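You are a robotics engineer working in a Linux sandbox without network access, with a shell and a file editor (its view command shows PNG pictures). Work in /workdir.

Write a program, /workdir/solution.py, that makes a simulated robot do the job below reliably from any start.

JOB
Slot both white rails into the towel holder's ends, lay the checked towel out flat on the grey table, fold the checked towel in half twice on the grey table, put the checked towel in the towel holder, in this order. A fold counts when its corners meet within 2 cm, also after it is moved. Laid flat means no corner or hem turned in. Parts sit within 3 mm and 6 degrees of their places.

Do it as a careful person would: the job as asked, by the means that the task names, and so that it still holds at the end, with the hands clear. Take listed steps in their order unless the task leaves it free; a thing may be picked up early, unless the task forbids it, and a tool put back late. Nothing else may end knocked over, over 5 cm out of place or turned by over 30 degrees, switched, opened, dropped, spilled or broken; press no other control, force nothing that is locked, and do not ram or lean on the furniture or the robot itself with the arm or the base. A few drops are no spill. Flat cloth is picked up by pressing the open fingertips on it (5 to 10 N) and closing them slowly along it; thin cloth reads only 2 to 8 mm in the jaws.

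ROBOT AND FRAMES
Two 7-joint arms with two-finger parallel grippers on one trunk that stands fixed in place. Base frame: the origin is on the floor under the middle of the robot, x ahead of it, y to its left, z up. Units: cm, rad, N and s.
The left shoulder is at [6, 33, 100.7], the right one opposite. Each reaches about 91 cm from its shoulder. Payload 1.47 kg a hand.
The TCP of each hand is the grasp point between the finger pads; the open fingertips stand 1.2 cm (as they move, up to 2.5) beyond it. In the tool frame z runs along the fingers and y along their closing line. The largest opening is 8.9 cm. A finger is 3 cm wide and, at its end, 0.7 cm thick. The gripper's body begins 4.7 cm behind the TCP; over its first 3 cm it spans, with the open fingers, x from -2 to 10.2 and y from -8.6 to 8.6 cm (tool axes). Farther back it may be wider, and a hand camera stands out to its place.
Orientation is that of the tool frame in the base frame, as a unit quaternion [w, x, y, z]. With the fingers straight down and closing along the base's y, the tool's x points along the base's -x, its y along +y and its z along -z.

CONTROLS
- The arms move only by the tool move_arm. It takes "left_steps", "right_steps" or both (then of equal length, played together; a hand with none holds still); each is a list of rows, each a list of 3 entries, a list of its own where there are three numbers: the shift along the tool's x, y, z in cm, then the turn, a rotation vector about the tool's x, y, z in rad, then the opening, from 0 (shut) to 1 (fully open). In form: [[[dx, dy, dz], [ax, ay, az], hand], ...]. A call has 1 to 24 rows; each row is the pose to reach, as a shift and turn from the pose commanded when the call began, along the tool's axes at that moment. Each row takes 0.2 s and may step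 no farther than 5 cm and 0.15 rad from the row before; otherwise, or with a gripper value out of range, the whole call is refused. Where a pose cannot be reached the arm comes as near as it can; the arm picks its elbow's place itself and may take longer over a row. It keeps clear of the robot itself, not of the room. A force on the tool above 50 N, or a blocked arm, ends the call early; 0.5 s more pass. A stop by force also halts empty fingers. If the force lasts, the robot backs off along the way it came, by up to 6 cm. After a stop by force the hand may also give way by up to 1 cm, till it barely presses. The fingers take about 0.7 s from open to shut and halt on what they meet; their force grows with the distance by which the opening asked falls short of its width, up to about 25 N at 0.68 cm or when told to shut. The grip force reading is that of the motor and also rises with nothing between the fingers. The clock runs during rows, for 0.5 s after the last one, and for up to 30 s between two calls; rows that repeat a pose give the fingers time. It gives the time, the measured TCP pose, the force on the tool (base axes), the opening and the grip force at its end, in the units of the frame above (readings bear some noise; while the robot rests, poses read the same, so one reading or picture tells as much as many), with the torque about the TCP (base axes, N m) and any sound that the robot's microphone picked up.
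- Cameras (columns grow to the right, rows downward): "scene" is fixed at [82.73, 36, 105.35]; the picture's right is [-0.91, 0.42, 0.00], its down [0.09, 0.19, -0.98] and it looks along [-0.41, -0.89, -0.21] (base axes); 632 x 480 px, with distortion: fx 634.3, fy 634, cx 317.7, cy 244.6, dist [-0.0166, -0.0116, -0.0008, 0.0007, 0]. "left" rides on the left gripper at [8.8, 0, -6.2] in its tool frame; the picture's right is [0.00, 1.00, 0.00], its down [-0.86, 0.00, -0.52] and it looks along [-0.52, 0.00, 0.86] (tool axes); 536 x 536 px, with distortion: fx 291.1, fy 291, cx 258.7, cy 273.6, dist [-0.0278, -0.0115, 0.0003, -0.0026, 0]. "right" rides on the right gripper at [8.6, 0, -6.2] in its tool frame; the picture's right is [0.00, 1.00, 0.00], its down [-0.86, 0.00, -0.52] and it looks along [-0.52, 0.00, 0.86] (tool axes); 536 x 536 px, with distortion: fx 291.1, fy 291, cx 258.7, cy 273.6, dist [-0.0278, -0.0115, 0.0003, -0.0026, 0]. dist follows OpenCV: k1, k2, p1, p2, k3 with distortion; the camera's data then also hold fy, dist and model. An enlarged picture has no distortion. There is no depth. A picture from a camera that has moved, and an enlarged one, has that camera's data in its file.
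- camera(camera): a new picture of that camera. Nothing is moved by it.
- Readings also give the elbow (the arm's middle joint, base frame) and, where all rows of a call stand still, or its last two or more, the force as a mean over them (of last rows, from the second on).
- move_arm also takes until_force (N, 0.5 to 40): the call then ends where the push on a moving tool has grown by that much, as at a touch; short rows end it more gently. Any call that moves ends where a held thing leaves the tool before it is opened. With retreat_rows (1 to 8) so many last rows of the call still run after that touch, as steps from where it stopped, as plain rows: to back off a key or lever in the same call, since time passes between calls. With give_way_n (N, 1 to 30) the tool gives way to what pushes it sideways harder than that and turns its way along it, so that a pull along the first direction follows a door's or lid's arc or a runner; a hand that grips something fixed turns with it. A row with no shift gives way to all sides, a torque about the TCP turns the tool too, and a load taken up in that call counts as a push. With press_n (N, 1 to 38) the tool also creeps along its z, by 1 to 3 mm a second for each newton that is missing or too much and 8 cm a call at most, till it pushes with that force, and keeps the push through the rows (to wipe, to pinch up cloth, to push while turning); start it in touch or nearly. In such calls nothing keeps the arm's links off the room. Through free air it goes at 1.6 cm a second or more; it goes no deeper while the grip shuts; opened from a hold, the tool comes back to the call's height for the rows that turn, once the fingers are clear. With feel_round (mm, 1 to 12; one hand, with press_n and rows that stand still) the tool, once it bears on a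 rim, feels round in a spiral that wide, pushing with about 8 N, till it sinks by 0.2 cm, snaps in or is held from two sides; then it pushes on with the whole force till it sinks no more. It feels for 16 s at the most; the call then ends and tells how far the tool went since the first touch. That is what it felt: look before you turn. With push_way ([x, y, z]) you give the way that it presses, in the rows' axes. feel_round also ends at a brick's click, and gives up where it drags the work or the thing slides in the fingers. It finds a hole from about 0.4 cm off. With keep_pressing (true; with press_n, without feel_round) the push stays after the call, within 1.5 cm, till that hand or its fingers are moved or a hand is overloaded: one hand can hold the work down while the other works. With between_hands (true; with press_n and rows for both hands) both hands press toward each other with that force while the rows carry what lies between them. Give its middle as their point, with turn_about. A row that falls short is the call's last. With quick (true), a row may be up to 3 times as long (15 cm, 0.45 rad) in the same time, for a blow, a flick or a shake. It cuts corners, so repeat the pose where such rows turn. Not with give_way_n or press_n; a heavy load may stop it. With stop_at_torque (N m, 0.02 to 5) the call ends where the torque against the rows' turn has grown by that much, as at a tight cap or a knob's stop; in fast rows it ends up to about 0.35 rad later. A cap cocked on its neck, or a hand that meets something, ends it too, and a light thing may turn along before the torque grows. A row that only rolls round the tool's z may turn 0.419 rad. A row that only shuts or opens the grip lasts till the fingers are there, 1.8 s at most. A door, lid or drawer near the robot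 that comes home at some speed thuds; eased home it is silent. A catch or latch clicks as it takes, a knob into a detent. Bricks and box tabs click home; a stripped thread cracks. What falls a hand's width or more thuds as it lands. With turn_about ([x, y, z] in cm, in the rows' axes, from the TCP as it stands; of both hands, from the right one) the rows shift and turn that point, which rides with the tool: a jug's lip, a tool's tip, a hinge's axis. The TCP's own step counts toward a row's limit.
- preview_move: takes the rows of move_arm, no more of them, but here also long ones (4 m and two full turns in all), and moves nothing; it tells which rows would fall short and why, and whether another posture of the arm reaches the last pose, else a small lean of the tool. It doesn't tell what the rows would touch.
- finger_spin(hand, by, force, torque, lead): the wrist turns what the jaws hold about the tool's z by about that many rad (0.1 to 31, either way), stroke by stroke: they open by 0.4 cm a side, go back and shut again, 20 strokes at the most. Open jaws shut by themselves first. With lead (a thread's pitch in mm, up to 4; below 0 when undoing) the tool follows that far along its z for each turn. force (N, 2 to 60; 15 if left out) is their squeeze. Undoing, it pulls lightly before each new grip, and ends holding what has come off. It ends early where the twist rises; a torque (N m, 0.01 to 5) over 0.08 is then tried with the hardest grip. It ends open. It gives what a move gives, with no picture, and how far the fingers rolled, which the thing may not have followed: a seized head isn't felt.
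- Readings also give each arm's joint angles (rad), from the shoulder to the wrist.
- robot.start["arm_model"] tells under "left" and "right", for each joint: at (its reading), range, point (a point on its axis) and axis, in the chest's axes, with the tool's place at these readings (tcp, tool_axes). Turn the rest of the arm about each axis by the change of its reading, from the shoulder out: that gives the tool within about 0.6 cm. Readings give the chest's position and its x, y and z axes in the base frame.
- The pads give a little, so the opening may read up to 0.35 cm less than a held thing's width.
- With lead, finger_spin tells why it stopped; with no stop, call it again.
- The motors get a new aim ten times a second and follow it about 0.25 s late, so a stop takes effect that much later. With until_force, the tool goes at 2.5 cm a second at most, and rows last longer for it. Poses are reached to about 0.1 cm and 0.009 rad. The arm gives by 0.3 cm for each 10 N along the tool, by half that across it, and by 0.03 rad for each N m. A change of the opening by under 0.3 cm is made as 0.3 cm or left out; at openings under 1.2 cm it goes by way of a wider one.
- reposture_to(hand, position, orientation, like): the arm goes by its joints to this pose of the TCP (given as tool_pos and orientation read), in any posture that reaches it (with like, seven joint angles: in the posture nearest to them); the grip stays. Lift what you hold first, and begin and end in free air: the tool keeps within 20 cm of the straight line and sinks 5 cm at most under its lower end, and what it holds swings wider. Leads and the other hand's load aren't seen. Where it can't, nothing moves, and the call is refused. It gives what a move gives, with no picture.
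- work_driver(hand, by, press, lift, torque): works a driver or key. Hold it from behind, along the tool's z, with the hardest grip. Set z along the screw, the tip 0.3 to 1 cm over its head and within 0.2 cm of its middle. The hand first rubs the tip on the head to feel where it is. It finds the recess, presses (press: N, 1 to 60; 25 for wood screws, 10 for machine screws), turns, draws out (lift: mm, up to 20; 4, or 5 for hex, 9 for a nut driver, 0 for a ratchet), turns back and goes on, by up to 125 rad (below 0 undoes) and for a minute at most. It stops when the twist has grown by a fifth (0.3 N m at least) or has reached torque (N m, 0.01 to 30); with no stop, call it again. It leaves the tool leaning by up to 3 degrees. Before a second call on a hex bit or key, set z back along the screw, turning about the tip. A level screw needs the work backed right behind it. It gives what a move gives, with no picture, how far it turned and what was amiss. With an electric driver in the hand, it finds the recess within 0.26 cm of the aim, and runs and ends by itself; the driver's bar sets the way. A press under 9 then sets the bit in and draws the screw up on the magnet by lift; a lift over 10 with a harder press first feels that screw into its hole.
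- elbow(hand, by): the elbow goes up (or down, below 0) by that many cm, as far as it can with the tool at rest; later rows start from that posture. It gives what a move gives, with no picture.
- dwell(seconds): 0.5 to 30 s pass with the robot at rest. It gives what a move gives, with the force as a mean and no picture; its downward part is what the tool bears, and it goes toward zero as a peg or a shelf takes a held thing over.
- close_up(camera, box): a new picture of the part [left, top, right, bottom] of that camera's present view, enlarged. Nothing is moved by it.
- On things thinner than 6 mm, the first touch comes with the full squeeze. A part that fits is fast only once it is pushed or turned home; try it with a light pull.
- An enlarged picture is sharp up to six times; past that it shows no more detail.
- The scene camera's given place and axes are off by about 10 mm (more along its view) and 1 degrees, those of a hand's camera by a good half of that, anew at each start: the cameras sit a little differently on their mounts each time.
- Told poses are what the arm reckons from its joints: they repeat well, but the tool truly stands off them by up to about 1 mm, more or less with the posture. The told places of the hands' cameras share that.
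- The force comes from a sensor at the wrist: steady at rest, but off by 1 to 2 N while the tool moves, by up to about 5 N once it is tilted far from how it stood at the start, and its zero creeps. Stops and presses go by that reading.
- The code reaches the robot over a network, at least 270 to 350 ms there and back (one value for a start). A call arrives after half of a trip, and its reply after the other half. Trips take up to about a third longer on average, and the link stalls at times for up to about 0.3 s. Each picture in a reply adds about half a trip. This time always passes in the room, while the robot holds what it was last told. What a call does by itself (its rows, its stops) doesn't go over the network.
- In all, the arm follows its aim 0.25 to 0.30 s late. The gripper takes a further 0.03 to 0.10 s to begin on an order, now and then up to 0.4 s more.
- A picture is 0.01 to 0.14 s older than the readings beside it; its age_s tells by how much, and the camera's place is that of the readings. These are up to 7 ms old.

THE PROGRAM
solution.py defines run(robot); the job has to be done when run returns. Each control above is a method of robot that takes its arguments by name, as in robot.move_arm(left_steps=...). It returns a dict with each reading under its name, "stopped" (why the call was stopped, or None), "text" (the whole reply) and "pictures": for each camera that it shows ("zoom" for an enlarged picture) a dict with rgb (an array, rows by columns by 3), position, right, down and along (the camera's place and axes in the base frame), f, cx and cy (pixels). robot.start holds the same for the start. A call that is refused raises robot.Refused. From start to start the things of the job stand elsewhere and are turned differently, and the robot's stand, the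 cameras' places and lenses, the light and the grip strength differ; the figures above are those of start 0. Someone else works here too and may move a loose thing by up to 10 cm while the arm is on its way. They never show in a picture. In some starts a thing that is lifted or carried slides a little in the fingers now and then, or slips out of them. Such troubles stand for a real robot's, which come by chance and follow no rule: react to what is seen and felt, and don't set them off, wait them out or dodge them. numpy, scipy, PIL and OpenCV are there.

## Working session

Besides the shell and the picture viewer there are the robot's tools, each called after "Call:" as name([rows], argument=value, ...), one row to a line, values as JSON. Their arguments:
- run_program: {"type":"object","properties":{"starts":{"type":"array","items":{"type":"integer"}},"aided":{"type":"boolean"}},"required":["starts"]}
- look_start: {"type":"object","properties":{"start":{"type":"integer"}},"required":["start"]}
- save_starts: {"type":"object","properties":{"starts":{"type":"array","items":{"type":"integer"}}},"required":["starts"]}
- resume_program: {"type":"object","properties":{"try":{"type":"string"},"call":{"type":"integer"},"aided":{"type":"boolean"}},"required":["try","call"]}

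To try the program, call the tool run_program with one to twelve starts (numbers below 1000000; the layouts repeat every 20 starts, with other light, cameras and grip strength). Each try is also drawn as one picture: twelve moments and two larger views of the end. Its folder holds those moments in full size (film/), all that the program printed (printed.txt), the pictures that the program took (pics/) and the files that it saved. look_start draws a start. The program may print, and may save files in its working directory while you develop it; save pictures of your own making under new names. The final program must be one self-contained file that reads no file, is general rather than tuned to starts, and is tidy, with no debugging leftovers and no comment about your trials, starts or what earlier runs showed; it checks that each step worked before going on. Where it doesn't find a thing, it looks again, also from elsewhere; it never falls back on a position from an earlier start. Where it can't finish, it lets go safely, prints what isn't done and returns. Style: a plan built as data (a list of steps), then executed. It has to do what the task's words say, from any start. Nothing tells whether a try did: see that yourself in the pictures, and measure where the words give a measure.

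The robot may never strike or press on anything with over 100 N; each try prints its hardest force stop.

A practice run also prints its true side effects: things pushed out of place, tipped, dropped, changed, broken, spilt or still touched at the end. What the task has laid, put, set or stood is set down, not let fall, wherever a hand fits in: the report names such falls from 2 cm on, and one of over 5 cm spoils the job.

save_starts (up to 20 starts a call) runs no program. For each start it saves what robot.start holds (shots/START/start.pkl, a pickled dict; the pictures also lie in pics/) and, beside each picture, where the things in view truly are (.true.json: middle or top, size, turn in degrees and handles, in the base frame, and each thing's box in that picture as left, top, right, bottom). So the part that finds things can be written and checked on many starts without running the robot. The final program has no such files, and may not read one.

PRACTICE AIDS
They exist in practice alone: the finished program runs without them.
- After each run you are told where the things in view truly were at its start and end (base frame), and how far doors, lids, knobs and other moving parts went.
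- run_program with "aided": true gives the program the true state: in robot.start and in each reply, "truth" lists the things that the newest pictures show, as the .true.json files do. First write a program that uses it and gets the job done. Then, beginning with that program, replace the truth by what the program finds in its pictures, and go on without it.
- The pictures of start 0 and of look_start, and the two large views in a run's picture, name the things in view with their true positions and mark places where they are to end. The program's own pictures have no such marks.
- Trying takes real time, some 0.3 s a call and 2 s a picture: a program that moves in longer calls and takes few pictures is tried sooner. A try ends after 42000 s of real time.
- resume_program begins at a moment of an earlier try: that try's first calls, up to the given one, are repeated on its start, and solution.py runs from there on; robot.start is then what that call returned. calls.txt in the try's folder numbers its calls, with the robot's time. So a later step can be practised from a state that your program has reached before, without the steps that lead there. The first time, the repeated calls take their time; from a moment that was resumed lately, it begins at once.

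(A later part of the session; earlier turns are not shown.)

```bash
cd /workdir; ls; cmp solution.py tmp/final_B.py && echo same; wc -l src/*.py solution.py; cat src/90_plan.py
```

```text
dev
pics
runs
shots
solution.py
src
start0
tmp
same
    76 src/00_head.py
   250 src/10_arms.py
   146 src/20_view.py
   282 src/30_holder.py
   312 src/40_rails.py
   271 src/50_cloth.py
   557 src/60_towel.py
   228 src/70_folds.py
   181 src/80_stow.py
    92 src/90_plan.py
  2335 solution.py
  4730 total
# ---------------------------------------------------------------- the plan

PATIENCE, TRIES = 2550.0, 24
FAILED_FITS = (ValueError, IndexError, cv2.error)


@dataclass
class Step:
    """act raises Trouble unless it has worked. The hands are then freed, and the work goes back to a named step.

    Where back_to names several, they take turns from one failure to the next.
    """
    name: str
    act: Callable
    free_hands: Callable
    back_to: list


def clear_away(arms):
    """Opens both hands and takes them away from the work."""
    arms.holding.clear()
    arms.go({hand: arms.shifted(hand, 0, FULL_GAP) for hand in HANDS})
    arms.park()


def make_plan(arms):
    eye = Eye(arms)
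    work, spreader = HolderWork(arms, eye), Spreader(arms, eye)
    folder = Folder(arms, spreader)
    stower = Stower(arms, folder, work)
    clear, put_down = partial(clear_away, arms), spreader.put_down
    log(keep(arms, eye, work, spreader, folder, stower))
    aside, rails, survey = "take the hands aside", "find the rails", "find room on the table"
    hang, flat, stowed = "take the towel by a corner", "lay the towel flat", "see that it lies folded in the holder"
    half, quarter = "see that the first fold meets", "see that the second fold meets"
    return [
        Step(aside, arms.park, clear, [aside]),
        Step("calibrate the camera", work.calibrate, clear, [aside]),
        Step(rails, work.inspect, clear, [rails]),
        Step("slot the first rail", partial(work.fill, 1), clear, [rails]),
        Step("slot the second rail", partial(work.fill, 2), clear, [rails]),
        Step(survey, lambda: spreader.survey(work.holder), clear, [survey]),
        Step(hang, spreader.take_corner, put_down, [hang]),
        Step("take the opposite corner", spreader.take_diagonal, put_down, [hang]),
        Step("take it by a hem", spreader.take_hem, spreader.keep_corner, [hang]),
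        Step("lay it down by that hem", spreader.lay_back, spreader.keep_corner, [hang]),
        Step(flat, spreader.lay_flat, put_down, [hang]),
        Step("pinch its middle", folder.pinch_single, put_down, [flat]),
        Step("fold it in half", partial(folder.fold, FIRST_FOLD), put_down, [hang]),
        Step(half, partial(folder.check, HALF), clear, [half, hang]),
        Step("pinch its new middle", folder.pinch_double, clear, [hang]),
        Step("fold it in half again", partial(folder.fold, SECOND_FOLD), put_down, [hang]),
        Step("look at the holder again", stower.confirm_holder, clear, [rails]),
        Step(quarter, partial(folder.check, QUARTER), clear, [quarter, hang]),
        Step("slide the folded towel up to the holder", stower.line_up, clear, [quarter]),
        Step("gather its closed edge", stower.scoop, clear, [quarter]),
        Step("draw it into the holder", stower.tow, put_down, [quarter]),
        Step(stowed, stower.check, clear, [stowed, hang]),
        Step("take the hands clear", clear, clear, [stowed]),
    ]


def execute(plan, arms):
    """Works through the plan; gives the steps that are left undone."""
    names, failures, index = [step.name for step in plan], collections.Counter(), 0
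    while index < len(plan):
        step = plan[index]
        try:
            log(begin(step))
            step.act()
            index += 1
        except (Trouble, *FAILED_FITS) as trouble:
            print(f"Could not {step.name}: {trouble}.")
            log("TROUBLE", repr(trouble))
            with contextlib.suppress(Trouble):
                step.free_hands()
            index = names.index(step.back_to[failures[step.name] % len(step.back_to)])
            failures[step.name] += 1
            if failures[step.name] == TRIES or arms.readings["t"] > PATIENCE:
                break
    return plan[index:]


def run(robot):
    arms = Arms(robot)
    undone = execute(make_plan(arms), arms)
    if undone:
        with contextlib.suppress(Trouble):
            clear_away(arms)
        print("Not done: " + "; ".join(step.name for step in undone) + ".")
    else:
        print("The rails are slotted, and the folded towel is in the holder.")
```

```bash
cd /workdir; cat src/80_stow.py; cat dev/build.sh; cat dev/h32.py
```

```text
# ---------------------------------------------------------------- putting the folded towel in the holder

PACKET_LENGTH, PACKET_WIDTH, PACKET_THICKNESS = TOWEL_LENGTH / 2, TOWEL_WIDTH / 2, 0.3
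SLIDE_PRESS, SLIDE_LEAD, GATE_GAP = 4.0, 3.5, 4.2
SCOOP_OUTSIDE, ARCH_FOOT, GRIP_DEPTH, PIN_DEPTH, ALL_LAYERS = 1.5, 2.6, 3.45, 4.65, (0.42, 1.1)
TOW_LOW, TOW_HIGH, TOW_LEAN = 9.0, 12.2, -0.15
TAIL_HOME, TAIL_RADIUS = 7.6, 8.0


def packet_border(spot):
    return spot.border(PACKET_LENGTH / 2, PACKET_LENGTH / 2, PACKET_WIDTH / 2, PACKET_WIDTH / 2)


def handier_turn(spots):
    """How far the right wrist must twist to close the jaws along each of these spots, and its yaw against them."""
    return min((max(abs(nearest_turn(spot.angle + turn - easy_yaw("right", spot.centre), 0, 2 * PI)) for spot in spots), turn)
               for turn in (PI / 2, -PI / 2))


@dataclass
class Route:
    """How the folded towel is towed to its home: it comes in askew by bend, and its tail follows an arc."""
    home: Spot
    bend: float

    def tail(self, share):
        """Where the part that trails on the ground is, with this share of the bend still to go."""
        bend = share * self.bend
        return Spot(self.home.at(TAIL_HOME + TAIL_RADIUS * abs(math.sin(bend)), math.copysign(TAIL_RADIUS * (1 - math.cos(bend)), bend)),
                    self.home.angle + bend)

    def gate(self):
        """Where the towel lies before the holder when the tow begins."""
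        entry = self.tail(1)
        rim = max(entry.locate(corner)[0] for corner in rectangle(self.home.centre, self.home.angle, *HOLDER_SIZE[:2]))
        return entry.moved(rim + GATE_GAP + PACKET_LENGTH / 2)

    def lead(self, share):
        """How far the hand is ahead of the tail, and how high.

        It keeps low while the towel crosses the rim askew, lest the layers fan out; then it rises, lest the tail tips over inward.
        """
        askew = np.clip((abs(share * self.bend) - 0.15) / 0.45, 0, 1)
        return 9 + 3 * askew, TOW_HIGH + askew * (TOW_LOW - TOW_HIGH)

    def tow(self):
        """The hand's places on the way, each with a height and a lean."""
        end = self.home.moved(GRIP_DEPTH + 0.7 - PACKET_LENGTH / 2)
        swing = [(self.tail(share).moved(-self.lead(share)[0]), self.lead(share)[1], TOW_LEAN) for share in np.linspace(1, 0, 6)]
        return [(swing[0][0].moved(9), *swing[0][1:]), *swing, (end.moved(1.6), 6.5, TOW_LEAN), (end.moved(0.1), 3.0, 0.0), (end.moved(-0.2), 1.7, 0.0)]


class Stower(TowelHands):
    """Tows the folded towel into the holder. Its loose end never hangs, so that its layers stay as they are.

    Its spots face from the towel's closed edge, where all layers are joined, to that loose end.
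    """

    def __init__(self, arms, folder, work):
        super().__init__(arms)
        self.folder, self.spreader, self.work = folder, folder.spreader, work
        self.route = None

    def confirm_holder(self):
        self.work.confirm()
        self.spreader.follow(self.work.holder)

    def slide_path(self, gate):
        start = self.folder.packet
        swing = nearest_turn(gate.angle - start.angle, 0, 2 * PI)
        return [Spot(start.centre + share * (gate.centre - start.centre), start.angle + share * swing) for share in np.linspace(0, 1, 7)]

    def route_cost(self, route):
        table, gate = self.spreader.table, route.gate()
        path, edge = self.slide_path(gate), gate.moved(GRIP_DEPTH / 2 - PACKET_LENGTH / 2)
        spans = [math.dist(point, SHOULDER["right"][:2]) for point in (gate.at(-SLIDE_LEAD), edge.centre)]
        twist = max(handier_turn(path)[0], handier_turn([edge] + [spot for spot, _, _ in route.tow()])[0])
        crowded = max(max(1 - table.room(packet_border(spot), "low things").min(),
                          -table.room(spot.moved(-SLIDE_LEAD).border(9, 9, 11, 11), "tall things").min(), 0) for spot in path[1:])
        return (3 * route.bend**2 + excess(np.array(spans), 25, UPRIGHT_REACH - 1).max()**2 / 2 + 20 * max(twist - 2.2, 0) + 5 * crowded +
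                max(1 - table.room(packet_border(gate)).min(), 0)**2 / 4)

    def slide(self, gate):
        """Presses the open fingertips on the towel, and slides it over the table to the gate."""
        arms, path = self.arms, self.slide_path(gate)
        turn = handier_turn(path)[1]

        def over(spot, z):
            return {"right": fingertips_at("right", at_height(spot.at(-SLIDE_LEAD), z), spot.angle + turn, FULL_GAP)}

        arms.go(over(path[0], HOVER_Z), rest=1)
        self.descend(over(path[0], TABLE_Z + 1.0))
        arms.go(over(path[0], TABLE_Z + 0.6), rest=3, press_n=SLIDE_PRESS)
        arms.go(*[over(spot, arms.fingertips("right")[2]) for spot in path[1:]], step=1.5, press_n=SLIDE_PRESS)
        log("slid", arms.fingertips("right"), arms.force("right"), arms.here("right").lean)
        self.raise_hands(["right"])
        self.spreader.where, self.folder.packet = gate.centre, gate

    def line_up(self):
        """Chooses the route into the holder, and slides the towel till it is seen to lie at its gate."""
        holder = self.work.holder
        self.route = min((Route(Spot(holder.centre[:2], holder.angle + half_turns * PI), bend)
                          for half_turns in (0, 1) for bend in np.linspace(-1.5, 1.5, 61)), key=self.route_cost)
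        gate = self.route.gate()
        log("route", self.route.home.centre, math.degrees(self.route.home.angle), self.route.bend, gate.centre, self.route_cost(self.route))
        for _ in range(4):
            packet = self.folder.packet
            log("at gate?", gate.locate(packet.centre), nearest_turn(packet.angle - gate.angle, 0, 2 * PI))
            if math.dist(packet.centre, gate.centre) < 1.2 and math.cos(packet.angle - gate.angle) > 0.995:
                return
            self.slide(gate)
            self.folder.check(QUARTER)
        raise Trouble("the folded towel does not follow the hand")

    def scoop(self):
        """Takes the closed edge. After a miss it lets go, looks again and takes more of the towel, or less."""
        shifts = [0.0, 0.45, -0.45]
        while shifts:
            edge = self.folder.packet.moved(shifts.pop(0) - side_lengths(self.spreader.cloth.quadrangle()[0])[::2].mean() / 2)
            self.gather(edge)
            if not excess(self.arms.width("right"), *ALL_LAYERS):
                self.arms.holding.add("right")
                return
            if self.arms.width("right") > ALL_LAYERS[1]:
                shifts.reverse()
            self.let_go(edge.moved(GRIP_DEPTH), 0.7)
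            self.folder.locate(QUARTER)
            truth()
        raise Missed("the jaws do not catch the layers of the folded towel neatly")

    def gather(self, edge):
        """Gathers all layers at an edge into the right hand.

        One finger pins them while the other pushes them up into an arch from outside. The jaws then rise, and shut on that arch.
        """
        arms = self.arms
        self.turns["right"] = handier_turn([edge] + [spot for spot, _, _ in self.route.tow()])[1]

        def pose(outer, inner, height):
            """The hand tilts so that the outer finger is on the table while the inner one is on the cloth."""
            tilt = PACKET_THICKNESS / (PIN_DEPTH - min(outer, ARCH_FOOT) + FINGER_THICKNESS)
            return self.towing(edge.moved((outer + inner) / 2), height, tilt, inner - outer)

        arms.go(pose(-SCOOP_OUTSIDE, PIN_DEPTH, 9), rest=1)
        self.descend(pose(-SCOOP_OUTSIDE, PIN_DEPTH, 0.4))
        arms.go(*[pose(outer, PIN_DEPTH, 0) for outer in [-SCOOP_OUTSIDE] * 3 + [*np.linspace(-SCOOP_OUTSIDE, ARCH_FOOT, 11)]], press_n=PRESS)
        log("scooping", arms.fingertips("right"), arms.width("right"), arms.force("right"), arms.here("right").lean)
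        arms.settle()
        arms.go(*[pose(ARCH_FOOT, PIN_DEPTH, 0.8)] * 2, *[pose(GRIP_DEPTH - half, GRIP_DEPTH + half, 0.75) for half in (0.7, 0.0)], rest=1)
        log("scoop", arms.fingertips("right"), arms.width("right"))
        arms.go(self.towing(edge.moved(GRIP_DEPTH - 0.3), 2.5), step=1, rest=1)

    def towing(self, spot, height, lean=0.0, gap=0.0):
        return {"right": fingertips_at("right", at_height(spot.centre, TABLE_Z + height), spot.angle + self.turns["right"], gap,
                                       lean * heading(spot.angle))}

    def let_go(self, spot, height):
        """Opens the jaws with the inner finger standing still, so that the gathered edge unrolls."""
        self.arms.holding.clear()
        self.arms.go(self.towing(spot, height), *[self.towing(spot.moved(0.5 - gap / 2), height, gap=gap) for gap in np.linspace(1.3, 4.8, 6)], rest=2)
        self.raise_hands(["right"])

    def tow(self):
        grip, path = self.folder.packet.moved(GRIP_DEPTH - PACKET_LENGTH / 2), self.route.tow()
        self.move(self.towing(grip.moved(-3), TOW_LOW, TOW_LEAN), step=1.5, rest=3)
        self.move(*[self.towing(*place) for place in path[:2]], step=1.5, rest=2)
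        self.move(*[self.towing(*place) for place in path[2:]], step=1.4, rest=1)
        log("stow force", self.arms.force("right"))
        self.arms.settle()
        self.let_go(*path[-1][:2])
        self.spreader.where, self.folder.packet = self.route.home.centre, self.route.home

    def check(self):
        """Sees that the towel lies inside the holder, still folded."""
        self.folder.check(STOWED)
        log("in holder", self.route.home.locate(self.folder.packet.centre), self.folder.packet.angle - self.route.home.angle)
        corners = at_height(self.spreader.cloth.quadrangle()[0], FLOOR_Z)
        if (abs(self.work.holder.to_local(corners)[:, :2]) > [SLOT_OFFSET, HOLDER_SIZE[1] / 2]).any():
            raise Trouble("the towel is not wholly inside the holder")


#!/bin/bash
# build.sh [dev files appended] | final
cd /workdir
if [ "$1" == final ]; then cat src/*.py | grep -v -E '^\s*(log|dump|truth)\(' > solution.py; else cat src/*.py dev/log.py $@ > solution.py; fi
python3 -c "import ast;ast.parse(open('solution.py').read())"; date
_begin = begin
def begin(step):
    t = _ARMS[0].readings['t']
    if t > 600 and ('a corner' in step.name or 'rail' in step.name): raise SystemError('time')
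    if t > 650 and 'flat' in step.name or t > 800 and 'lies folded' not in step.name: raise SystemError('time')
    _begin(step)
_is_flat = Spreader.is_flat
def is_flat(self):
    if self.arms.readings['t'] > 780: raise SystemError('time')
    return _is_flat(self)
Spreader.is_flat = is_flat
def corner_shot(self, tag, view):
    arms, sp = self.arms, self.spreader
    C = truth()
    u, v = view.project(at_height(sp.top_corner.tip, FLOOR_Z + 0.3)[None])[0]
    u, v = np.clip(u, 46, 489), np.clip(v, 46, 489)
    r = arms.call('close_up', camera='right', box=[int(u - 45), int(v - 45), int(u + 45), int(v + 45)])
    pic = r['pictures']['zoom']
    pickle.dump(dict(tag=tag, pic=pic, view=_plain(view), C=C, packet=_plain(self.folder.packet), top=_plain(sp.top_corner)), open(f'zoom_{arms.readings["t"]:06.1f}_{tag}.pkl', 'wb'))
_check = Stower.check
def looked(self, tag):
    log('CHECK', tag)
    try: _check(self); log('VERDICT ok')
    except Trouble as e: log('VERDICT', repr(e))
    corner_shot(self, tag, self.spreader.eye.snap())
def check(self):
    arms = self.arms
    try:
        looked(self, 'plain')
        p = self.folder.packet
        corner_shot(self, 'oblique', self.spreader.eye.look(p.at(19, -5), 24))
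        point = p.at(2.5 - PACKET_LENGTH / 2)
        places = {'right': (point, closing_yaw('right', point, left_of(heading(p.angle))))}
        arms.go(self.over(places, HOVER_Z, 2.0), rest=1)
        self.descend(self.over(places, FLOOR_Z + 0.8, 2.0))
        arms.go(self.over(places, FLOOR_Z + 0.5, 2.0), rest=5, press_n=9)
        log('patted', arms.fingertips('right'), arms.force('right'))
        self.raise_hands(['right'])
        looked(self, 'patted')
        p = self.folder.packet
        yaw = closing_yaw('right', p.centre, heading(p.angle))
        def over(along, z): return self.over({'right': (p.at(along, -3.5), yaw)}, z, 0.0)
        arms.go(over(2, HOVER_Z), rest=1)
        self.descend(over(2, FLOOR_Z + 0.5))
        arms.go(over(3.5, FLOOR_Z + 0.5), step=0.4)
        log('stroked', arms.fingertips('right'), arms.force('right'))
        self.raise_hands(['right'])
        looked(self, 'stroked')
    except Exception as e: log('LAB FAILED', repr(e))
    raise SystemError('done')
Stower.check = check
def run(robot):
    arms = Arms(robot)
    plan = make_plan(arms)
    try:
        print([s.name for s in execute(plan, arms)])
    except SystemError as e: print(e)
```

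```bash
cd /workdir; printf 'def run(robot):\n    print("no motion")\n' > solution.py; ls runs | tail -3
```

```text
112_start381
112_start382
112_start383
```

Call:
resume_program(try="112_start372", call=1)

```text
start 372: the program ran to its end; ended at 6 s after 0 calls; force stops 0; side effects: none; picture: runs/113_start372/film.png
truly, at the start (base frame, cm): towel holder middle [48.4, -33.4, 76.5], turned 101.0 degrees; white rail middle [49.1, -36.9, 76.9], turned -169.0 degrees; white rail middle [47.8, -29.8, 76.9], turned -169.0 degrees; checked towel middle [56.0, -0.1, 76.3], its own corners [[46.2, -1.8, 74.1], [52.9, -9.6, 74.9], [69.2, 8.3, 74.1], [50.2, -3.6, 78.7]], 18% lying open; grey table top [68.5, -13.0, 74.0], turned 90.0 degrees; towel holder top [48.4, -33.4, 74.8], turned 101.0 degrees; teal t-shirt middle [70.6, -71.8, 77.6], its own corners (two of the hem, then the upper outer ends) [[72.0, -80.0, 74.6], [70.2, -73.1, 74.5], [81.0, -67.1, 74.5], [63.2, -77.4, 74.5]], the middle of its top edge [73.1, -64.0, 75.0], 19% lying open
truly, at the end (base frame, cm): towel holder middle [48.4, -33.4, 76.5], turned 101.0 degrees; white rail middle [49.1, -36.9, 76.9], turned -169.0 degrees; white rail middle [47.8, -29.8, 76.9], turned -169.0 degrees; checked towel middle [56.0, -0.1, 76.3], its own corners [[46.2, -1.8, 74.1], [52.9, -9.6, 74.9], [69.2, 8.3, 74.1], [50.2, -3.6, 78.7]], 18% lying open; grey table top [68.5, -13.0, 74.0], turned 90.0 degrees; towel holder top [48.4, -33.4, 74.8], turned 101.0 degrees
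no motion
```

```bash
cd /workdir; cp tmp/final_B.py solution.py
```

```text
(no output)
```

```bash
cd /workdir; cat src/70_folds.py
```

```text
# ---------------------------------------------------------------- folding the towel

CREASE_GAP, RIDGE_GAP, RIDGE_STANDS = 4.8, 5.1, 3.1
HEM_INSET, CLOSED_INSET = 1.8, 1.0
RIDGE_SHIFTS = {"left": (-0.2, -0.6, 0.2), "right": (0.2, 0.55, -0.2)}
RIDGE_LIFT = 4.0
TWO_LAYERS = (0.325, 1.0)
RUN_UP, LOW_LEAN, RETREAT = 14.0, 0.75, 2.8


@dataclass
class Fold:
    """How a fold is made: the hands pinch the crease at both ends, lift it and lay it down toward the robot.

    turn is the hands' yaw against the way ahead, and landing tells what the place needs where the towel is laid.
    lean is how far the hands lie back as the towel first touches: the less it bends there, the less its layers shift.
    """
    double: bool
    turn: float
    lean: float
    landing: Needs


FIRST_FOLD = Fold(False, PI / 2, 0.6, Needs(
    (0.5, 1.1),
    (("anything", 3.5, (12, 15, 17, 17)), ("low things", 2, (18, 0, 18, 17)), ("tall things", 2, (22, 20, 25, 17))),
    ((SHOULDER["left"], (10, 0), 40, 67), (SHOULDER["right"], (-10, 0), 34, 67), (SHOULDER["right"], (-19, 15), 28, 99),
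     (SHOULDER["right"], (-11, -15), 34, 99),
     (np.zeros(2), (-19, 15), 28, 99), (SHOULDER["left"], (23, 15), 40, 78), (SHOULDER["right"], (23, -15), 40, 78))))
SECOND_FOLD = Fold(True, 3 * PI / 2, 1.4, Needs(
    (-0.35, 0.1),
    (("anything", 5, (9, 15, 14, 12)), ("low things", 2, (20, 0, 13, 13)), ("tall things", 2, (22, 9, 13, 21))),
    ((SHOULDER["left"], (20, 10), 40, 77), (SHOULDER["right"], (20, -10), 40, 77), (SHOULDER["left"], (-8, 10), 50, 99),
     (SHOULDER["right"], (-8, -10), 45, 99), (np.zeros(2), (-8, 0), 46, 99))))

Outline = collections.namedtuple("Outline", "ground distance length width turn stray")
HALF = Outline(TABLE_Z + 0.4, 36, TOWEL_WIDTH, TOWEL_LENGTH / 2, PI / 2, 0.9)
QUARTER = Outline(TABLE_Z + 0.8, 30, TOWEL_LENGTH / 2, TOWEL_WIDTH / 2, 0.0, 2.0)
STOWED = QUARTER._replace(ground=FLOOR_Z + 0.8)
CORNER_PLAY, STRAY_WHITE = 2.0, 6.0


class Folder(TowelHands):
    """Folds the flat towel. packet is where it lies after a fold, facing its hems.

    The flat towel's far right corner stays on top through both folds; margins tells how far the stripes run from it.
    """

    def __init__(self, arms, spreader):
        super().__init__(arms)
        self.spreader = spreader
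        self.packet = self.crease = self.half = self.flap = self.margins = None

    def find_crease(self, fold):
        """Finds the line that halves the towel's long sides; gives where the hands are to pinch it, along those sides."""
        corners = self.spreader.cloth.quadrangle()[0]
        ends, sides = (corners[[0, 2]] + corners[[1, 3]]) / 2, corners[[0, 3]] - corners[[1, 2]]
        left, right = HEM_INSET, CLOSED_INSET if fold.double else HEM_INSET
        ahead = self.packet.angle - PI / 2 if fold.double else self.spreader.lane.angle
        self.crease = Spot(ends.mean(0), nearest_turn(angle_of(ends[1] - ends[0]) - PI / 2, ahead)).moved(0, (right - left) / 2)
        self.half = (np.linalg.norm(ends[1] - ends[0]) - left - right) / 2
        self.flap = np.linalg.norm(sides, axis=1).mean() / 2
        self.turns = dict.fromkeys(HANDS, fold.turn + nearest_turn(angle_of(sides.sum(0)) - self.crease.angle, 0))
        log("crease", self.crease.centre, math.degrees(self.crease.angle), "skew", 1000 * (self.turns["left"] - fold.turn))
        self.arms.go(self.pair(self.crease, self.half + 4, 21, gap=CREASE_GAP))
        return {hand: (self.crease.at(0, SIDE[hand] * self.half), self.crease.angle + self.turns[hand]) for hand in HANDS}

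    def pinch_single(self):
        places = self.find_crease(FIRST_FOLD)
        self.margins = self.spreader.cloth.stripes(self.crease.angle).offsets
        log("margins", self.margins)
        self.pinch(places, CREASE_GAP)

    def pinch_ridge(self, hand, point, yaw):
        """Pinches a ridge in both layers. If the lower one does not come along, or too much does, it tries a little beside.

        The fingers press only till the ridge stands, since they would pin the lower layer down.
        """
        shifts = list(RIDGE_SHIFTS[hand])
        while shifts:
            places = {hand: (point + shifts.pop(0) * heading(self.crease.angle), yaw)}
            self.touch_down(places, RIDGE_GAP)
            self.work_jaws(places, [RIDGE_GAP, *np.linspace(RIDGE_GAP, RIDGE_STANDS, 5)], press_n=PRESS)
            self.arms.settle()
            self.work_jaws(places, [RIDGE_STANDS] * 3 + [2.2, 0.0], rise=0.8)
            log("pinch", [(hand, self.arms.fingertips(hand), self.arms.width(hand), self.arms.force(hand)[2])])
            if not excess(self.arms.width(hand), *TWO_LAYERS):
                self.arms.holding.add(hand)
                return
            if self.arms.width(hand) > TWO_LAYERS[1]:
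                shifts.reverse()
            self.flatten_ridge(places)
        raise Missed("the jaws do not catch the lower layer")

    def flatten_ridge(self, places):
        self.arms.go(self.over(places, TABLE_Z + 0.4, 0.0), step=1.4)
        self.unpinch(places, CREASE_GAP, HOVER_Z)

    def pinch_double(self):
        """Raises a ridge from the edge where the layers are joined, and then pinches it at the hems."""
        places = self.find_crease(SECOND_FOLD)
        self.pinch_ridge("right", *places["right"])
        span = 2 * self.half - 3
        lifted = self.crease.at(0, span - math.sqrt(span**2 - RIDGE_LIFT**2) - self.half)
        self.move(self.over({"right": (lifted, places["right"][1])}, TABLE_Z + 0.3 + RIDGE_LIFT, 0.0), step=1.4)
        try:
            self.pinch_ridge("left", *places["left"])
        except Missed:
            self.flatten_ridge({"right": places["right"]})
            raise

    def fold_path(self, fold, landing, lean):
        """The legs that carry the hanging towel to a landing, poise it, lay it down in one quick stroke, and leave it.

        The first fold's stroke swings the hems out, so that they trail as they touch and no corner turns under. Each stroke
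        ends with a jerk, which takes up the slack that friction would leave in the outer layers. A stage is a way ahead
        of where the crease is to lie, a height and a lean.
        """
        crease, drop, low = self.crease, self.flap - 1.2, min(lean, LOW_LEAN)
        end = landing.moved(-drop / 2)
        start = end.moved(drop + RUN_UP)

        def legs(stages, gap=0.0):
            return [self.pair(end.moved(ahead), self.half, height, leant, gap) for ahead, height, leant in stages]

        def hanging(*stages):
            return [(drop + RUN_UP - back, drop + over, lean) for back, over in stages]

        carry = [self.pair(Spot(crease.centre + share * (start.centre - crease.centre), crease.angle + share * (start.angle - crease.angle)),
                           self.half, drop + 4) for share in np.linspace(0, 1, 5)]
        if fold.double:
            ready, stroke = hanging((0, 4), (1, 1.2)), hanging((12, -5)) + [(9.5, 4, (lean + low) / 2)]
        else:
            ready, stroke = hanging((0, 3.5)), hanging((5, 3), (10, 3), (5, 3), (0, 3), (9, -2), (16, -9)) + [(13.5, 6.5, lean), (9, 3.5, lean)]
        jerk = [(ahead, height, low) for ahead, height in ((7.5, 1.5), (7.5, 1.5), (10, 2.3), (13, 3), (13, 3), (3.5, 2), (1.5, 1.2), (0.5, 1), (0, 0.8))]
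        leave = [(-RETREAT * math.sin(low), 0.35 + RETREAT * math.cos(low), low), (4, 19, low)]
        return carry, legs(ready), legs(stroke + jerk), legs(leave, 1.5)

    def choose_landing(self, fold):
        """The best place for the folded towel that the arms can follow it to, and the lean that they manage there."""
        landings = list(self.spreader.table.spots(*fold.landing))
        for k, less in sorted(itertools.product(range(len(landings)), range(4)), key=lambda way: way[0] + 5 * way[1]):
            way = landings[k], fold.lean * (1 - 0.15 * less)
            if self.arms.can_go(*itertools.chain(*self.fold_path(fold, *way))):
                return way
        return landings[0], 0.3

    def poise(self, fold, landing, lean):
        """Lifts the towel and takes it to where its stroke begins; gives the lean there, which is less if the arms meet."""
        carry = self.fold_path(fold, landing, lean)[0]
        self.move(carry[0], step=2.5, rest=2)
        if fold.double and min(self.arms.width(hand) for hand in HANDS) < TWO_LAYERS[0]:
            raise Slipped("the lower layer has left the jaws")
        for share in (1.0, 0.8, 0.55):
            ready = self.fold_path(fold, landing, share * lean)[1]
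            with contextlib.suppress(OutOfReach):
                self.move(*carry[1:], ready[0], step=2, rest=3)
                self.move(ready[-1], step=2)
                return share * lean
            carry = []
        raise OutOfReach("the arms cannot hold the towel where it is to be laid")

    def fold(self, fold):
        """Lifts the pinched crease and lays the towel down."""
        landing, lean = self.choose_landing(fold)
        log("landing", landing.centre, math.degrees(landing.angle), lean)
        stroke, leave = self.fold_path(fold, landing, self.poise(fold, landing, lean))[2:]
        log("hover", [self.arms.readings[hand + "_joint angles"] for hand in HANDS])
        self.arms.settle()
        self.arms.dash(stroke)
        log("laid", [self.arms.readings[hand + "_joint angles"] for hand in HANDS])
        self.arms.settle()
        self.spreader.where, self.packet = landing.centre, Spot(landing.centre, landing.angle + fold.double * PI / 2)
        self.arms.holding.clear()
        self.arms.go({hand: self.arms.shifted(hand, 0, 1.5) for hand in HANDS})
        with contextlib.suppress(Trouble):
            self.arms.go(leave[0], step=1)
            self.arms.go(leave[1])
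        log("left", [self.arms.readings[hand + "_joint angles"] for hand in HANDS])
        with contextlib.suppress(Trouble):
            self.arms.park()

    def locate(self, outline):
        """Finds where the folded towel lies now."""
        corners = self.spreader.observe(outline.distance, outline.ground).quadrangle()[0]
        angle = angle_of((corners[[0, 3]] - corners[[1, 2]]).sum(0)) + outline.turn
        self.packet = Spot(corners.mean(0), nearest_turn(angle, self.packet.angle))
        self.spreader.hems = left_of(heading(angle))
        dump("packet", self.packet)

    def top_corner(self, stripes):
        """The top layer's corner, as its stripes place it."""
        inward = [nearest_turn(shift, 1.0, CHECK_SIZE) for shift in stripes.offsets - self.margins]
        return Corner(stripes.corner + np.linalg.solve(stripes.ways, inward), np.array([-left_of(stripes.ways[0]), left_of(stripes.ways[1])]), 0.0)

    def corner_spread(self, top):
        """About how far apart the four corners of the twice folded towel lie.

        Other layers show where they stand proud of the top one. The bottom layer is as much too narrow as the top one is too wide.
        """
        cloth = self.spreader.cloth
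        across, along = ((cloth.outline - top.tip) @ np.linalg.inv(top.edges)).T
        around = np.hypot(across, along) < 4 + cloth.gap_to(top.tip)
        opposite = (across > 10) & (abs(along - 3.75) < 2.25)
        if not opposite.any():
            return math.inf
        beside, beyond = abs(across[around].min()), abs(along[around].min())
        lag = max(2 * np.median(across[opposite]) + 0.5 - TOWEL_WIDTH, 0)
        log("proud", beyond, beside, "lag", lag)
        return max(1.2 * beside, 1.2 * beyond, 0.4 + 0.68 * (beside + beyond) + lag)

    def check(self, outline):
        """Sees from the folded towel's outline and stripes that its corners meet."""
        self.locate(outline)
        cloth = self.spreader.cloth
        (corners, stray), stripes = cloth.quadrangle(), cloth.stripes(self.packet.angle)
        length, width = cloth.chart.box_round(cloth.mask & cloth.yellow)[2:]
        self.spreader.top_corner = top = self.top_corner(stripes)
        spread = math.dist(top.tip, stripes.corner) if outline is HALF else self.corner_spread(top)
        log("spread", spread, "stray white", stripes.stray, top.tip)
        log("folded", side_lengths(corners), stray, (length, width), corners.ravel())
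        truth()
        if max(spread, length - outline.length, width - outline.width) > CORNER_PLAY or stray > outline.stray or stripes.stray > STRAY_WHITE:
            raise Trouble("the towel's corners do not meet")
        if outline is not STOWED and self.spreader.table.room(corners, "low things").min() < 0:
            raise Trouble("the folded towel does not lie on the bare table")
```

```bash
cd /workdir; sed -n 1,300p src/60_towel.py
```

```text
# ---------------------------------------------------------------- spreading the towel

SIDE = {"left": 1, "right": -1}
PRESS = 7.0
PINCH_GAP, PINCH_DEPTH, PINCH_INSET = 4.3, 4.1, 1.7
CORNER_DEPTH = {"left": 3.3, "right": PINCH_DEPTH}
HOVER_Z = TABLE_Z + 9
CORNER_DROP, HEM_DROP = 52.0, 47.0
CLOSEST_LOW, CLOSEST_HIGH, UPRIGHT_REACH, LEANING_REACH = 22.0, 13.0, 70.5, 85.0
EASY_TWIST, DRAG_HALF, BLUNT, EAR = 1.7, 14.0, 0.95, 1.2
PEEL = ((4, 5), (11, 8), (19, 6), (24, 3.5), (19, 7), (11, 9), (4, 6), (0.8, 2))
EMPTY, ONE_LAYER, ONE_FOLD, MANY_LAYERS = 0.07, 0.09, 0.17, 0.65
CAMERAS_INWARD = {"left": PI / 2, "right": 3 * PI / 2}
Needs = collections.namedtuple("Needs", "turns zones spans")
LANE = Needs((-0.05, 0.55), (("anything", 5, (24, 24, 17, 17)), ("low things", 6, (24, 24, 17, 17)), ("tall things", 2, (9, 28, 19, 19))),
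             ((SHOULDER["left"], (22, 12), 46, 74), (SHOULDER["right"], (22, -12), 46, 74)))


class TowelHands:
    """The ways in which the hands take cloth up and let it go. turns holds each hand's yaw against the way ahead."""

    def __init__(self, arms):
        self.arms = arms
        self.turns = dict.fromkeys(HANDS, PI)

    def pair(self, spot, half, height, lean=0.0, gap=0.0):
        """Both hands side by side across a spot, their fingertips so high over the table.

        They lean ahead alike: by the given angle, or as far as the reach of either needs.
        """
        points, way = {hand: at_height(spot.at(0, SIDE[hand] * half), TABLE_Z + height) for hand in HANDS}, heading(spot.angle)
        needed = max(lean_to_reach(hand, points[hand] + [0, 0, 2.5], way=way) @ way for hand in HANDS)
        return {hand: fingertips_at(hand, points[hand], spot.angle + self.turns[hand], gap, max(lean, min(needed, 0.8)) * way)
                for hand in HANDS}

    def work_jaws(self, hands, gaps, rise=0.0, **options):
        """Takes the jaws through these openings; opening jaws keep their tips at one height."""
        start = {hand: (self.arms.pos(hand) + [0, 0, rise], self.arms.axes(hand)) for hand in hands}
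        self.arms.play([{hand: (pos + axes[:, 2] * max(tip_length(gaps[0]) - tip_length(gap), 0), axes, gap)
                         for hand, (pos, axes) in start.items()} for gap in gaps], **options)

    def descend(self, leg, ground=TABLE_Z):
        """Lowers the hands to the cloth; they stop where they meet something."""
        if not self.arms.go(leg, step=1.2, until_force=8) and max(self.arms.fingertips(hand)[2] for hand in leg) > ground + 3:
            self.raise_hands(leg)
            raise Missed("the fingers met something on their way to the towel")

    @staticmethod
    def over(places, z, gap):
        """The leg that has the fingertips at this height over their places, each a point and a yaw."""
        return {hand: fingertips_at(hand, at_height(point, z), yaw, gap) for hand, (point, yaw) in places.items()}

    def touch_down(self, places, gap, ground=TABLE_Z):
        self.arms.go(self.over(places, HOVER_Z, gap), rest=1)
        self.descend(self.over(places, TABLE_Z + 0.4, gap), ground)

    def pinch(self, places, gap, least=ONE_FOLD, most=math.inf, ground=TABLE_Z):
        """Presses the open fingertips on the cloth and closes them along it."""
        arms = self.arms
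        self.touch_down(places, gap, ground)
        self.work_jaws(places, [gap, *np.linspace(gap, 1.4, 6), 0.0], press_n=PRESS)
        log("pinch", [(hand, arms.fingertips(hand), arms.width(hand), arms.force(hand)[2], arms.here(hand).lean) for hand in places])
        if any(excess(arms.width(hand), least, most) for hand in places):
            self.unpinch(places, gap, HOVER_Z)
            raise Missed("a pinch caught too little cloth or too much")
        arms.holding |= set(places)

    def unpinch(self, hands, gap, z=HOVER_Z + 6):
        """Opens the jaws while they press, which draws the pinched ridge flat again, and lifts the hands."""
        self.arms.holding -= set(hands)
        self.work_jaws(hands, [0.0] * 3 + [*np.linspace(1.4, gap, 7), gap], press_n=PRESS)
        self.raise_hands(hands, z)

    def move(self, *legs, **options):
        """Moves with cloth in the jaws, and makes sure that it is still there."""
        whole_way = self.arms.go(*legs, **options)
        log("  moved", self.arms.readings["t"], [(hand, self.arms.fingertips(hand), self.arms.width(hand)) for hand in sorted(self.arms.holding)])
        if any(self.arms.width(hand) < EMPTY for hand in self.arms.holding):
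            raise Slipped("the towel has left the jaws")
        return whole_way

    def release(self, hands):
        self.arms.holding -= set(hands)
        self.arms.go({hand: self.arms.shifted(hand, 0, PINCH_GAP) for hand in hands})
        self.raise_hands(hands)

    def raise_hands(self, hands, z=HOVER_Z + 6):
        arms = self.arms
        arms.go({hand: arms.shifted(hand, np.array([0, 0, max(0.0, z - arms.fingertips(hand)[2])])) for hand in hands})

    def swing(self, stroke, rows=6):
        """Swings the hanging towel by this stroke and back, in so many rows, so that corners caught in its folds fall out."""
        start = {hand: (self.arms.pos(hand), self.arms.axes(hand)) for hand in self.arms.holding}
        self.arms.play([{hand: (pos + at_height(stroke * (1 - math.cos(phase)) / 2, 0), axes, 0.0) for hand, (pos, axes) in start.items()}
                        for phase in np.arange(1, 3 * rows + 1) * 2 * PI / rows], quick=True)
        self.arms.settle(1.0)


class Spreader(TowelHands):
    """Finds the towel, opens it out and lays it flat.

    As long as they are known, hems is the way along which its hems lie, and top_corner a true corner that lies on top.
    ears holds the ways in which those corners point that were tucked under before the towel was turned over.
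    """

    def __init__(self, arms, eye):
        super().__init__(arms)
        self.eye = eye
        self.holder = self.table = self.lane = self.where = self.cloth = self.half = self.hems = self.top_corner = None
        self.strung_out = self.hem_near = False
        self.ears = []

    def survey(self, holder):
        """Finds the towel and the free part of the table, and chooses the lane in which it is to lie."""
        middle = np.array([52.0, holder.centre[1] + 40])
        views = [self.eye.look(middle + [0, aside], 55) for aside in (-10, 14)]
        self.holder, self.table = holder, Table(views, middle, holder)
        self.lane = next(self.table.spots(*LANE))
        self.where = self.lane.centre

    def follow(self, holder):
        """Surveys the table afresh if the holder has been moved."""
        if np.linalg.norm(holder.to_world(BOX_CORNERS * HOLDER_SIZE)[:, None] - self.holder.to_world(BOX_CORNERS * HOLDER_SIZE), axis=2).min(1).max() > 1.5:
            self.survey(holder)

    def observe(self, distance=46, z=CLOTH_Z):
        """The whole towel as seen from above; it is looked for all round where it was last."""
        self.arms.park(["left"])
        others = [self.lane.centre, self.holder.centre[:2], self.lane.at(-10, 25), self.lane.at(20), self.lane.at(-20)]
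        for _ in range(8):
            try:
                view = self.eye.look(self.where, distance)
                cloth = Cloth(view, self.where, self.table.edge, z)
                dump("cloth", (view, self.where))
            except Trouble:
                if not others:
                    raise
                self.where, distance = others.pop(0), 55
                continue
            self.where = cloth.centre
            if not len(cloth.cut_at):
                self.cloth = cloth
                log("cloth", cloth.centre, cloth.area, [round(c.flaw, 1) for c in cloth.corners()[:4]])
                return cloth
            self.where, distance = 0.8 * cloth.centre + 0.2 * cloth.cut_at.mean(0), min(distance + 5, 58)
        raise Trouble("the towel could not be brought into view")

    def glance(self, point, height):
        """The towel near a point, seen from the right while the left hand holds it."""
        self.arms.go({"right": fingertips_at("right", at_height(point + [0, -2], TABLE_Z + height), PI / 2, FULL_GAP)}, rest=1)
        view = self.eye.snap()
        dump("cloth", (view, point))
        truth()
        return Cloth(view, point, self.table.edge)

    def corner_grips(self, hand, corner, extra):
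        """The ways to pinch a corner, each a cost, a point, a yaw and the turn that then points the cloth at the other hand.

        The jaws close along an edge, as the weave runs.
        """
        lane, lead, other = self.lane, corner.inward, self.arms.here(HANDS[hand == "left"])
        if hand == "right":
            lead = max([lead, *corner.edges], key=lambda way: way @ (self.arms.fingertips("left")[:2] - corner.tip))
        for (along, across), half_turns in itertools.product((corner.edges, corner.edges[::-1]), (0, 1)):
            point = corner.tip + (CORNER_DEPTH[hand] + extra / 2) * along + (PINCH_INSET + extra) * across
            yaw = nearest_turn(angle_of(along) - PI / 2 + half_turns * PI, easy_yaw(hand, point), 2 * PI)
            aim = fingertips_at(hand, at_height(point, TABLE_Z), yaw, PINCH_GAP)
            tight = 1 - self.table.room(Spot(point, yaw).border(10.5, 4, 7.5, 7.5), "tall things").min()
            far = stretch(hand, aim.pos, orientation(yaw, aim.lean)) - WRIST_RANGE
            crowded = 12 - math.dist(point - LENS[0] * heading(yaw), other.pos[:2] - LENS[0] * heading(other.yaw))
            easy = easy_yaw(hand, lane.at(-8, SIDE[hand] * 14))
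            wanted = nearest_turn(yaw + lane.angle - SIDE[hand] * PI / 2 - angle_of(lead), easy if hand == "left" else yaw, 2 * PI)
            held = np.clip(wanted, easy - EASY_TWIST, easy + EASY_TWIST)
            yield (0.15 * (yaw - easy_yaw(hand, point))**2 + 12 * abs(aim.lean @ along) +
                   1.5 * aim.lean @ aim.lean + max(tight, 0) + max(far, 0) + max(crowded, 0) / 3 + max(2 - self.table.room(point), 0) +
                   abs(wanted - held) + 0.3 * abs(along @ lead)), point, yaw, held - lane.angle

    def pinch_corner(self, hand, find_corners, complaint):
        """Pinches the handiest corner that is found, and gives it. After a miss it looks again, tries another way and asks less of the grip."""
        tried = []
        for extra, least, most in ((0.0, ONE_FOLD, MANY_LAYERS), (0.0, ONE_LAYER, MANY_LAYERS), (1.2, ONE_LAYER, math.inf)):
            ways = [(2 * corner.flaw + cost + sum(4 * math.cos(yaw - old_yaw)**2 + 1 for old, old_yaw in tried if math.dist(old, point) < 7),
                     corner, point, yaw, turn)
                    for corner in find_corners() for cost, point, yaw, turn in self.corner_grips(hand, corner, extra)]
            if not ways:
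                raise Trouble(complaint)
            corner, point, yaw, self.turns[hand] = min(ways, key=lambda way: way[0])[1:]
            log("grip", hand, point, yaw, self.turns[hand])
            with contextlib.suppress(Missed, OutOfReach):
                self.pinch({hand: (point, yaw)}, PINCH_GAP, least, most)
                return corner
            self.raise_hands([hand])
            tried.append((point, yaw))
        raise Trouble("the towel's corner cannot be pinched")

    def tips(self, hand, point, height):
        return {hand: fingertips_at(hand, at_height(point, TABLE_Z + height), self.lane.angle + self.turns[hand], 0.0)}

    def abreast(self, ahead, half, height):
        return self.pair(self.lane.moved(ahead), half, height)

    def distances(self, spot, half):
        """How far the hands would be from their shoulders, on either side of a spot."""
        return [np.linalg.norm(spot.at(0, SIDE[hand] * half) - SHOULDER[hand][:2]) for hand in HANDS]

    def nearest(self, ahead, half, least):
        """The place along the lane, no nearer than ahead, that keeps both hands so far from their shoulders."""
        while min(self.distances(self.lane.moved(ahead), half)) < least:
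            ahead += 1
        return ahead

    def fetch(self, cloth):
        """Brings a towel that lies in or by the holder back to the lane, if possible by a corner."""
        arms, top = self.arms, self.top_corner
        points, depth = cloth.chart.points[cloth.mask], ndimage.distance_transform_edt(cloth.mask)[cloth.mask] * cloth.chart.cell
        to_rim = abs((abs(self.holder.to_local(at_height(points, TABLE_Z))[:, :2]) - [SLOT_OFFSET - 2, HOLDER_SIZE[1] / 2]).max(1))
        if top:
            merit = 3 * np.minimum(to_rim, 3.8) - np.linalg.norm(points - top.tip - [PINCH_INSET + 0.3, PINCH_DEPTH] @ top.edges, axis=1)
        else:
            merit = np.minimum(to_rim, 8) + np.minimum(depth, 4)
        point, self.hems, self.top_corner = points[np.argmax(merit)], None, None
        self.pinch({"right": (point, closing_yaw("right", point, heading(self.holder.angle)))}, PINCH_GAP if top else 6.0, ground=RIM_Z)
        self.turns["right"] = PI
        self.move({"right": arms.shifted("right", at_height((cloth.centre - point) / 2, 48))}, self.tips("right", self.lane.at(-5, -5), 55), step=3)
        self.put_down()

    def heap_corners(self):
        """The corners of the towel as it lies. If it has been strung out, the end that hung lowest is a true one."""
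        cloth = self.observe()
        if self.top_corner and cloth.gap_to(self.top_corner.tip) > 3:
            self.top_corner = None
        if (abs(self.holder.to_local(at_height(cloth.centre, TABLE_Z))[:2]) < HOLDER_SIZE[:2] / 2 + 6).all():
            self.fetch(cloth)
            cloth = self.observe()
        self.arms.park(["right"])
        if self.top_corner:
            return [self.top_corner]
        corners, tail = cloth.corners(), cloth.tip_toward(-heading(self.lane.angle))
        return corners + [replace(tail, flaw=min(tail.flaw, 0.4) if self.strung_out else 9.0)]

    def take_corner(self):
        """Takes a corner with the left hand, and notes whether its hem will hang on the robot's side of the diagonal."""
        if "left" in self.arms.holding:
            return
        edges = self.pinch_corner("left", self.heap_corners, "no corner of the towel is in sight").edges
        self.hem_near = self.hems is not None and abs(edges[0] @ self.hems) > abs(edges[1] @ self.hems)
        log("hem near", self.hem_near, self.hems)
        self.strung_out, self.hems, self.top_corner = False, None, None

    def swing_by_corner(self, hand):
        middle = self.lane.at(-6)
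        stroke = 24 * SIDE[hand] * left_of(outward(hand, middle))
        self.move({hand: self.arms.shifted(hand, np.array([0, 0, 12]))}, self.tips(hand, middle - stroke / 2, CORNER_DROP + 5), step=3, rest=1)
        self.swing(stroke)

    def take_diagonal(self):
        """Hangs the towel from the left hand, brushes its lowest corner along the table and takes that with the right."""
        line = Spot(self.lane.at(-9, -3), self.lane.angle + 1.1).moved(26)
        self.swing_by_corner("left")
        self.move(self.tips("left", line.at(-39), CORNER_DROP + 4), step=2.5, rest=3)
        self.move(self.tips("left", line.at(-37), CORNER_DROP), self.tips("left", line.at(-21), CORNER_DROP - 6),
                  self.tips("left", line.centre, 28), step=2.5)

        def tail():
            corner = self.glance(line.at(-28), 22).tip_toward(-heading(line.angle))
            log("tail", corner.tip, corner.flaw, np.linalg.norm(corner.tip - line.centre))
            return [corner] if math.dist(corner.tip, line.centre) > 22 else []

        self.pinch_corner("right", tail, "the towel does not hang from a corner")

    def tauten(self, spot):
        """Draws the hands apart till the cloth between them pulls; gives half of a span that is just short of that."""
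        self.move({"right": self.arms.shifted("right", np.array([0, 0, 8]))}, self.pair(spot, 11.3, 32), step=3)
        self.move(self.pair(spot, 26, 32), step=0.5, until_force=4)
        span = np.linalg.norm(self.arms.fingertips("left") - self.arms.fingertips("right"))
        log("taut", span, self.arms.force("left"), self.arms.force("right"))
        return span / 2 - 0.5

    def lay_flaps(self, spot, way):
        """Lays the two corners that hang between the hands on the table, and frees the right hand.

        They point ahead (way 1) or back (-1), so that the one that ends the left hand's hem lies on top.
        """
        line = spot.moved(0, self.half - 24.5)
        self.move(self.pair(line.moved(8), self.half, 37), step=2.5, rest=1)
        self.arms.settle()
        self.swing(-9 * heading(line.angle), 4)
        self.move(self.pair(line.moved(16 * way), self.half, 33), step=2, rest=2)
        self.arms.settle()
        self.move(*[self.pair(line.moved(ahead * way), self.half, height) for ahead, height in ((-5, 22), (-16, 11))], step=2.5)
        with contextlib.suppress(OutOfReach):
            self.move({**self.tips("left", spot.at(-15 * way, 24), 12 - way), **self.tips("right", spot.at(-17 * way, -11), 2)}, step=2.5)
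        self.release(["right"])

    def take_hem(self):
        """Stretches the diagonal, and then trades the right hand's corner for the one next to the left hand's.

        If only the other corner lies open, the left hand lets go, so that the work can start afresh from that one.
        """
        spot, way = self.lane.moved(self.nearest(-21, 11, CLOSEST_LOW) + 17), -1 if self.hem_near else 1
```

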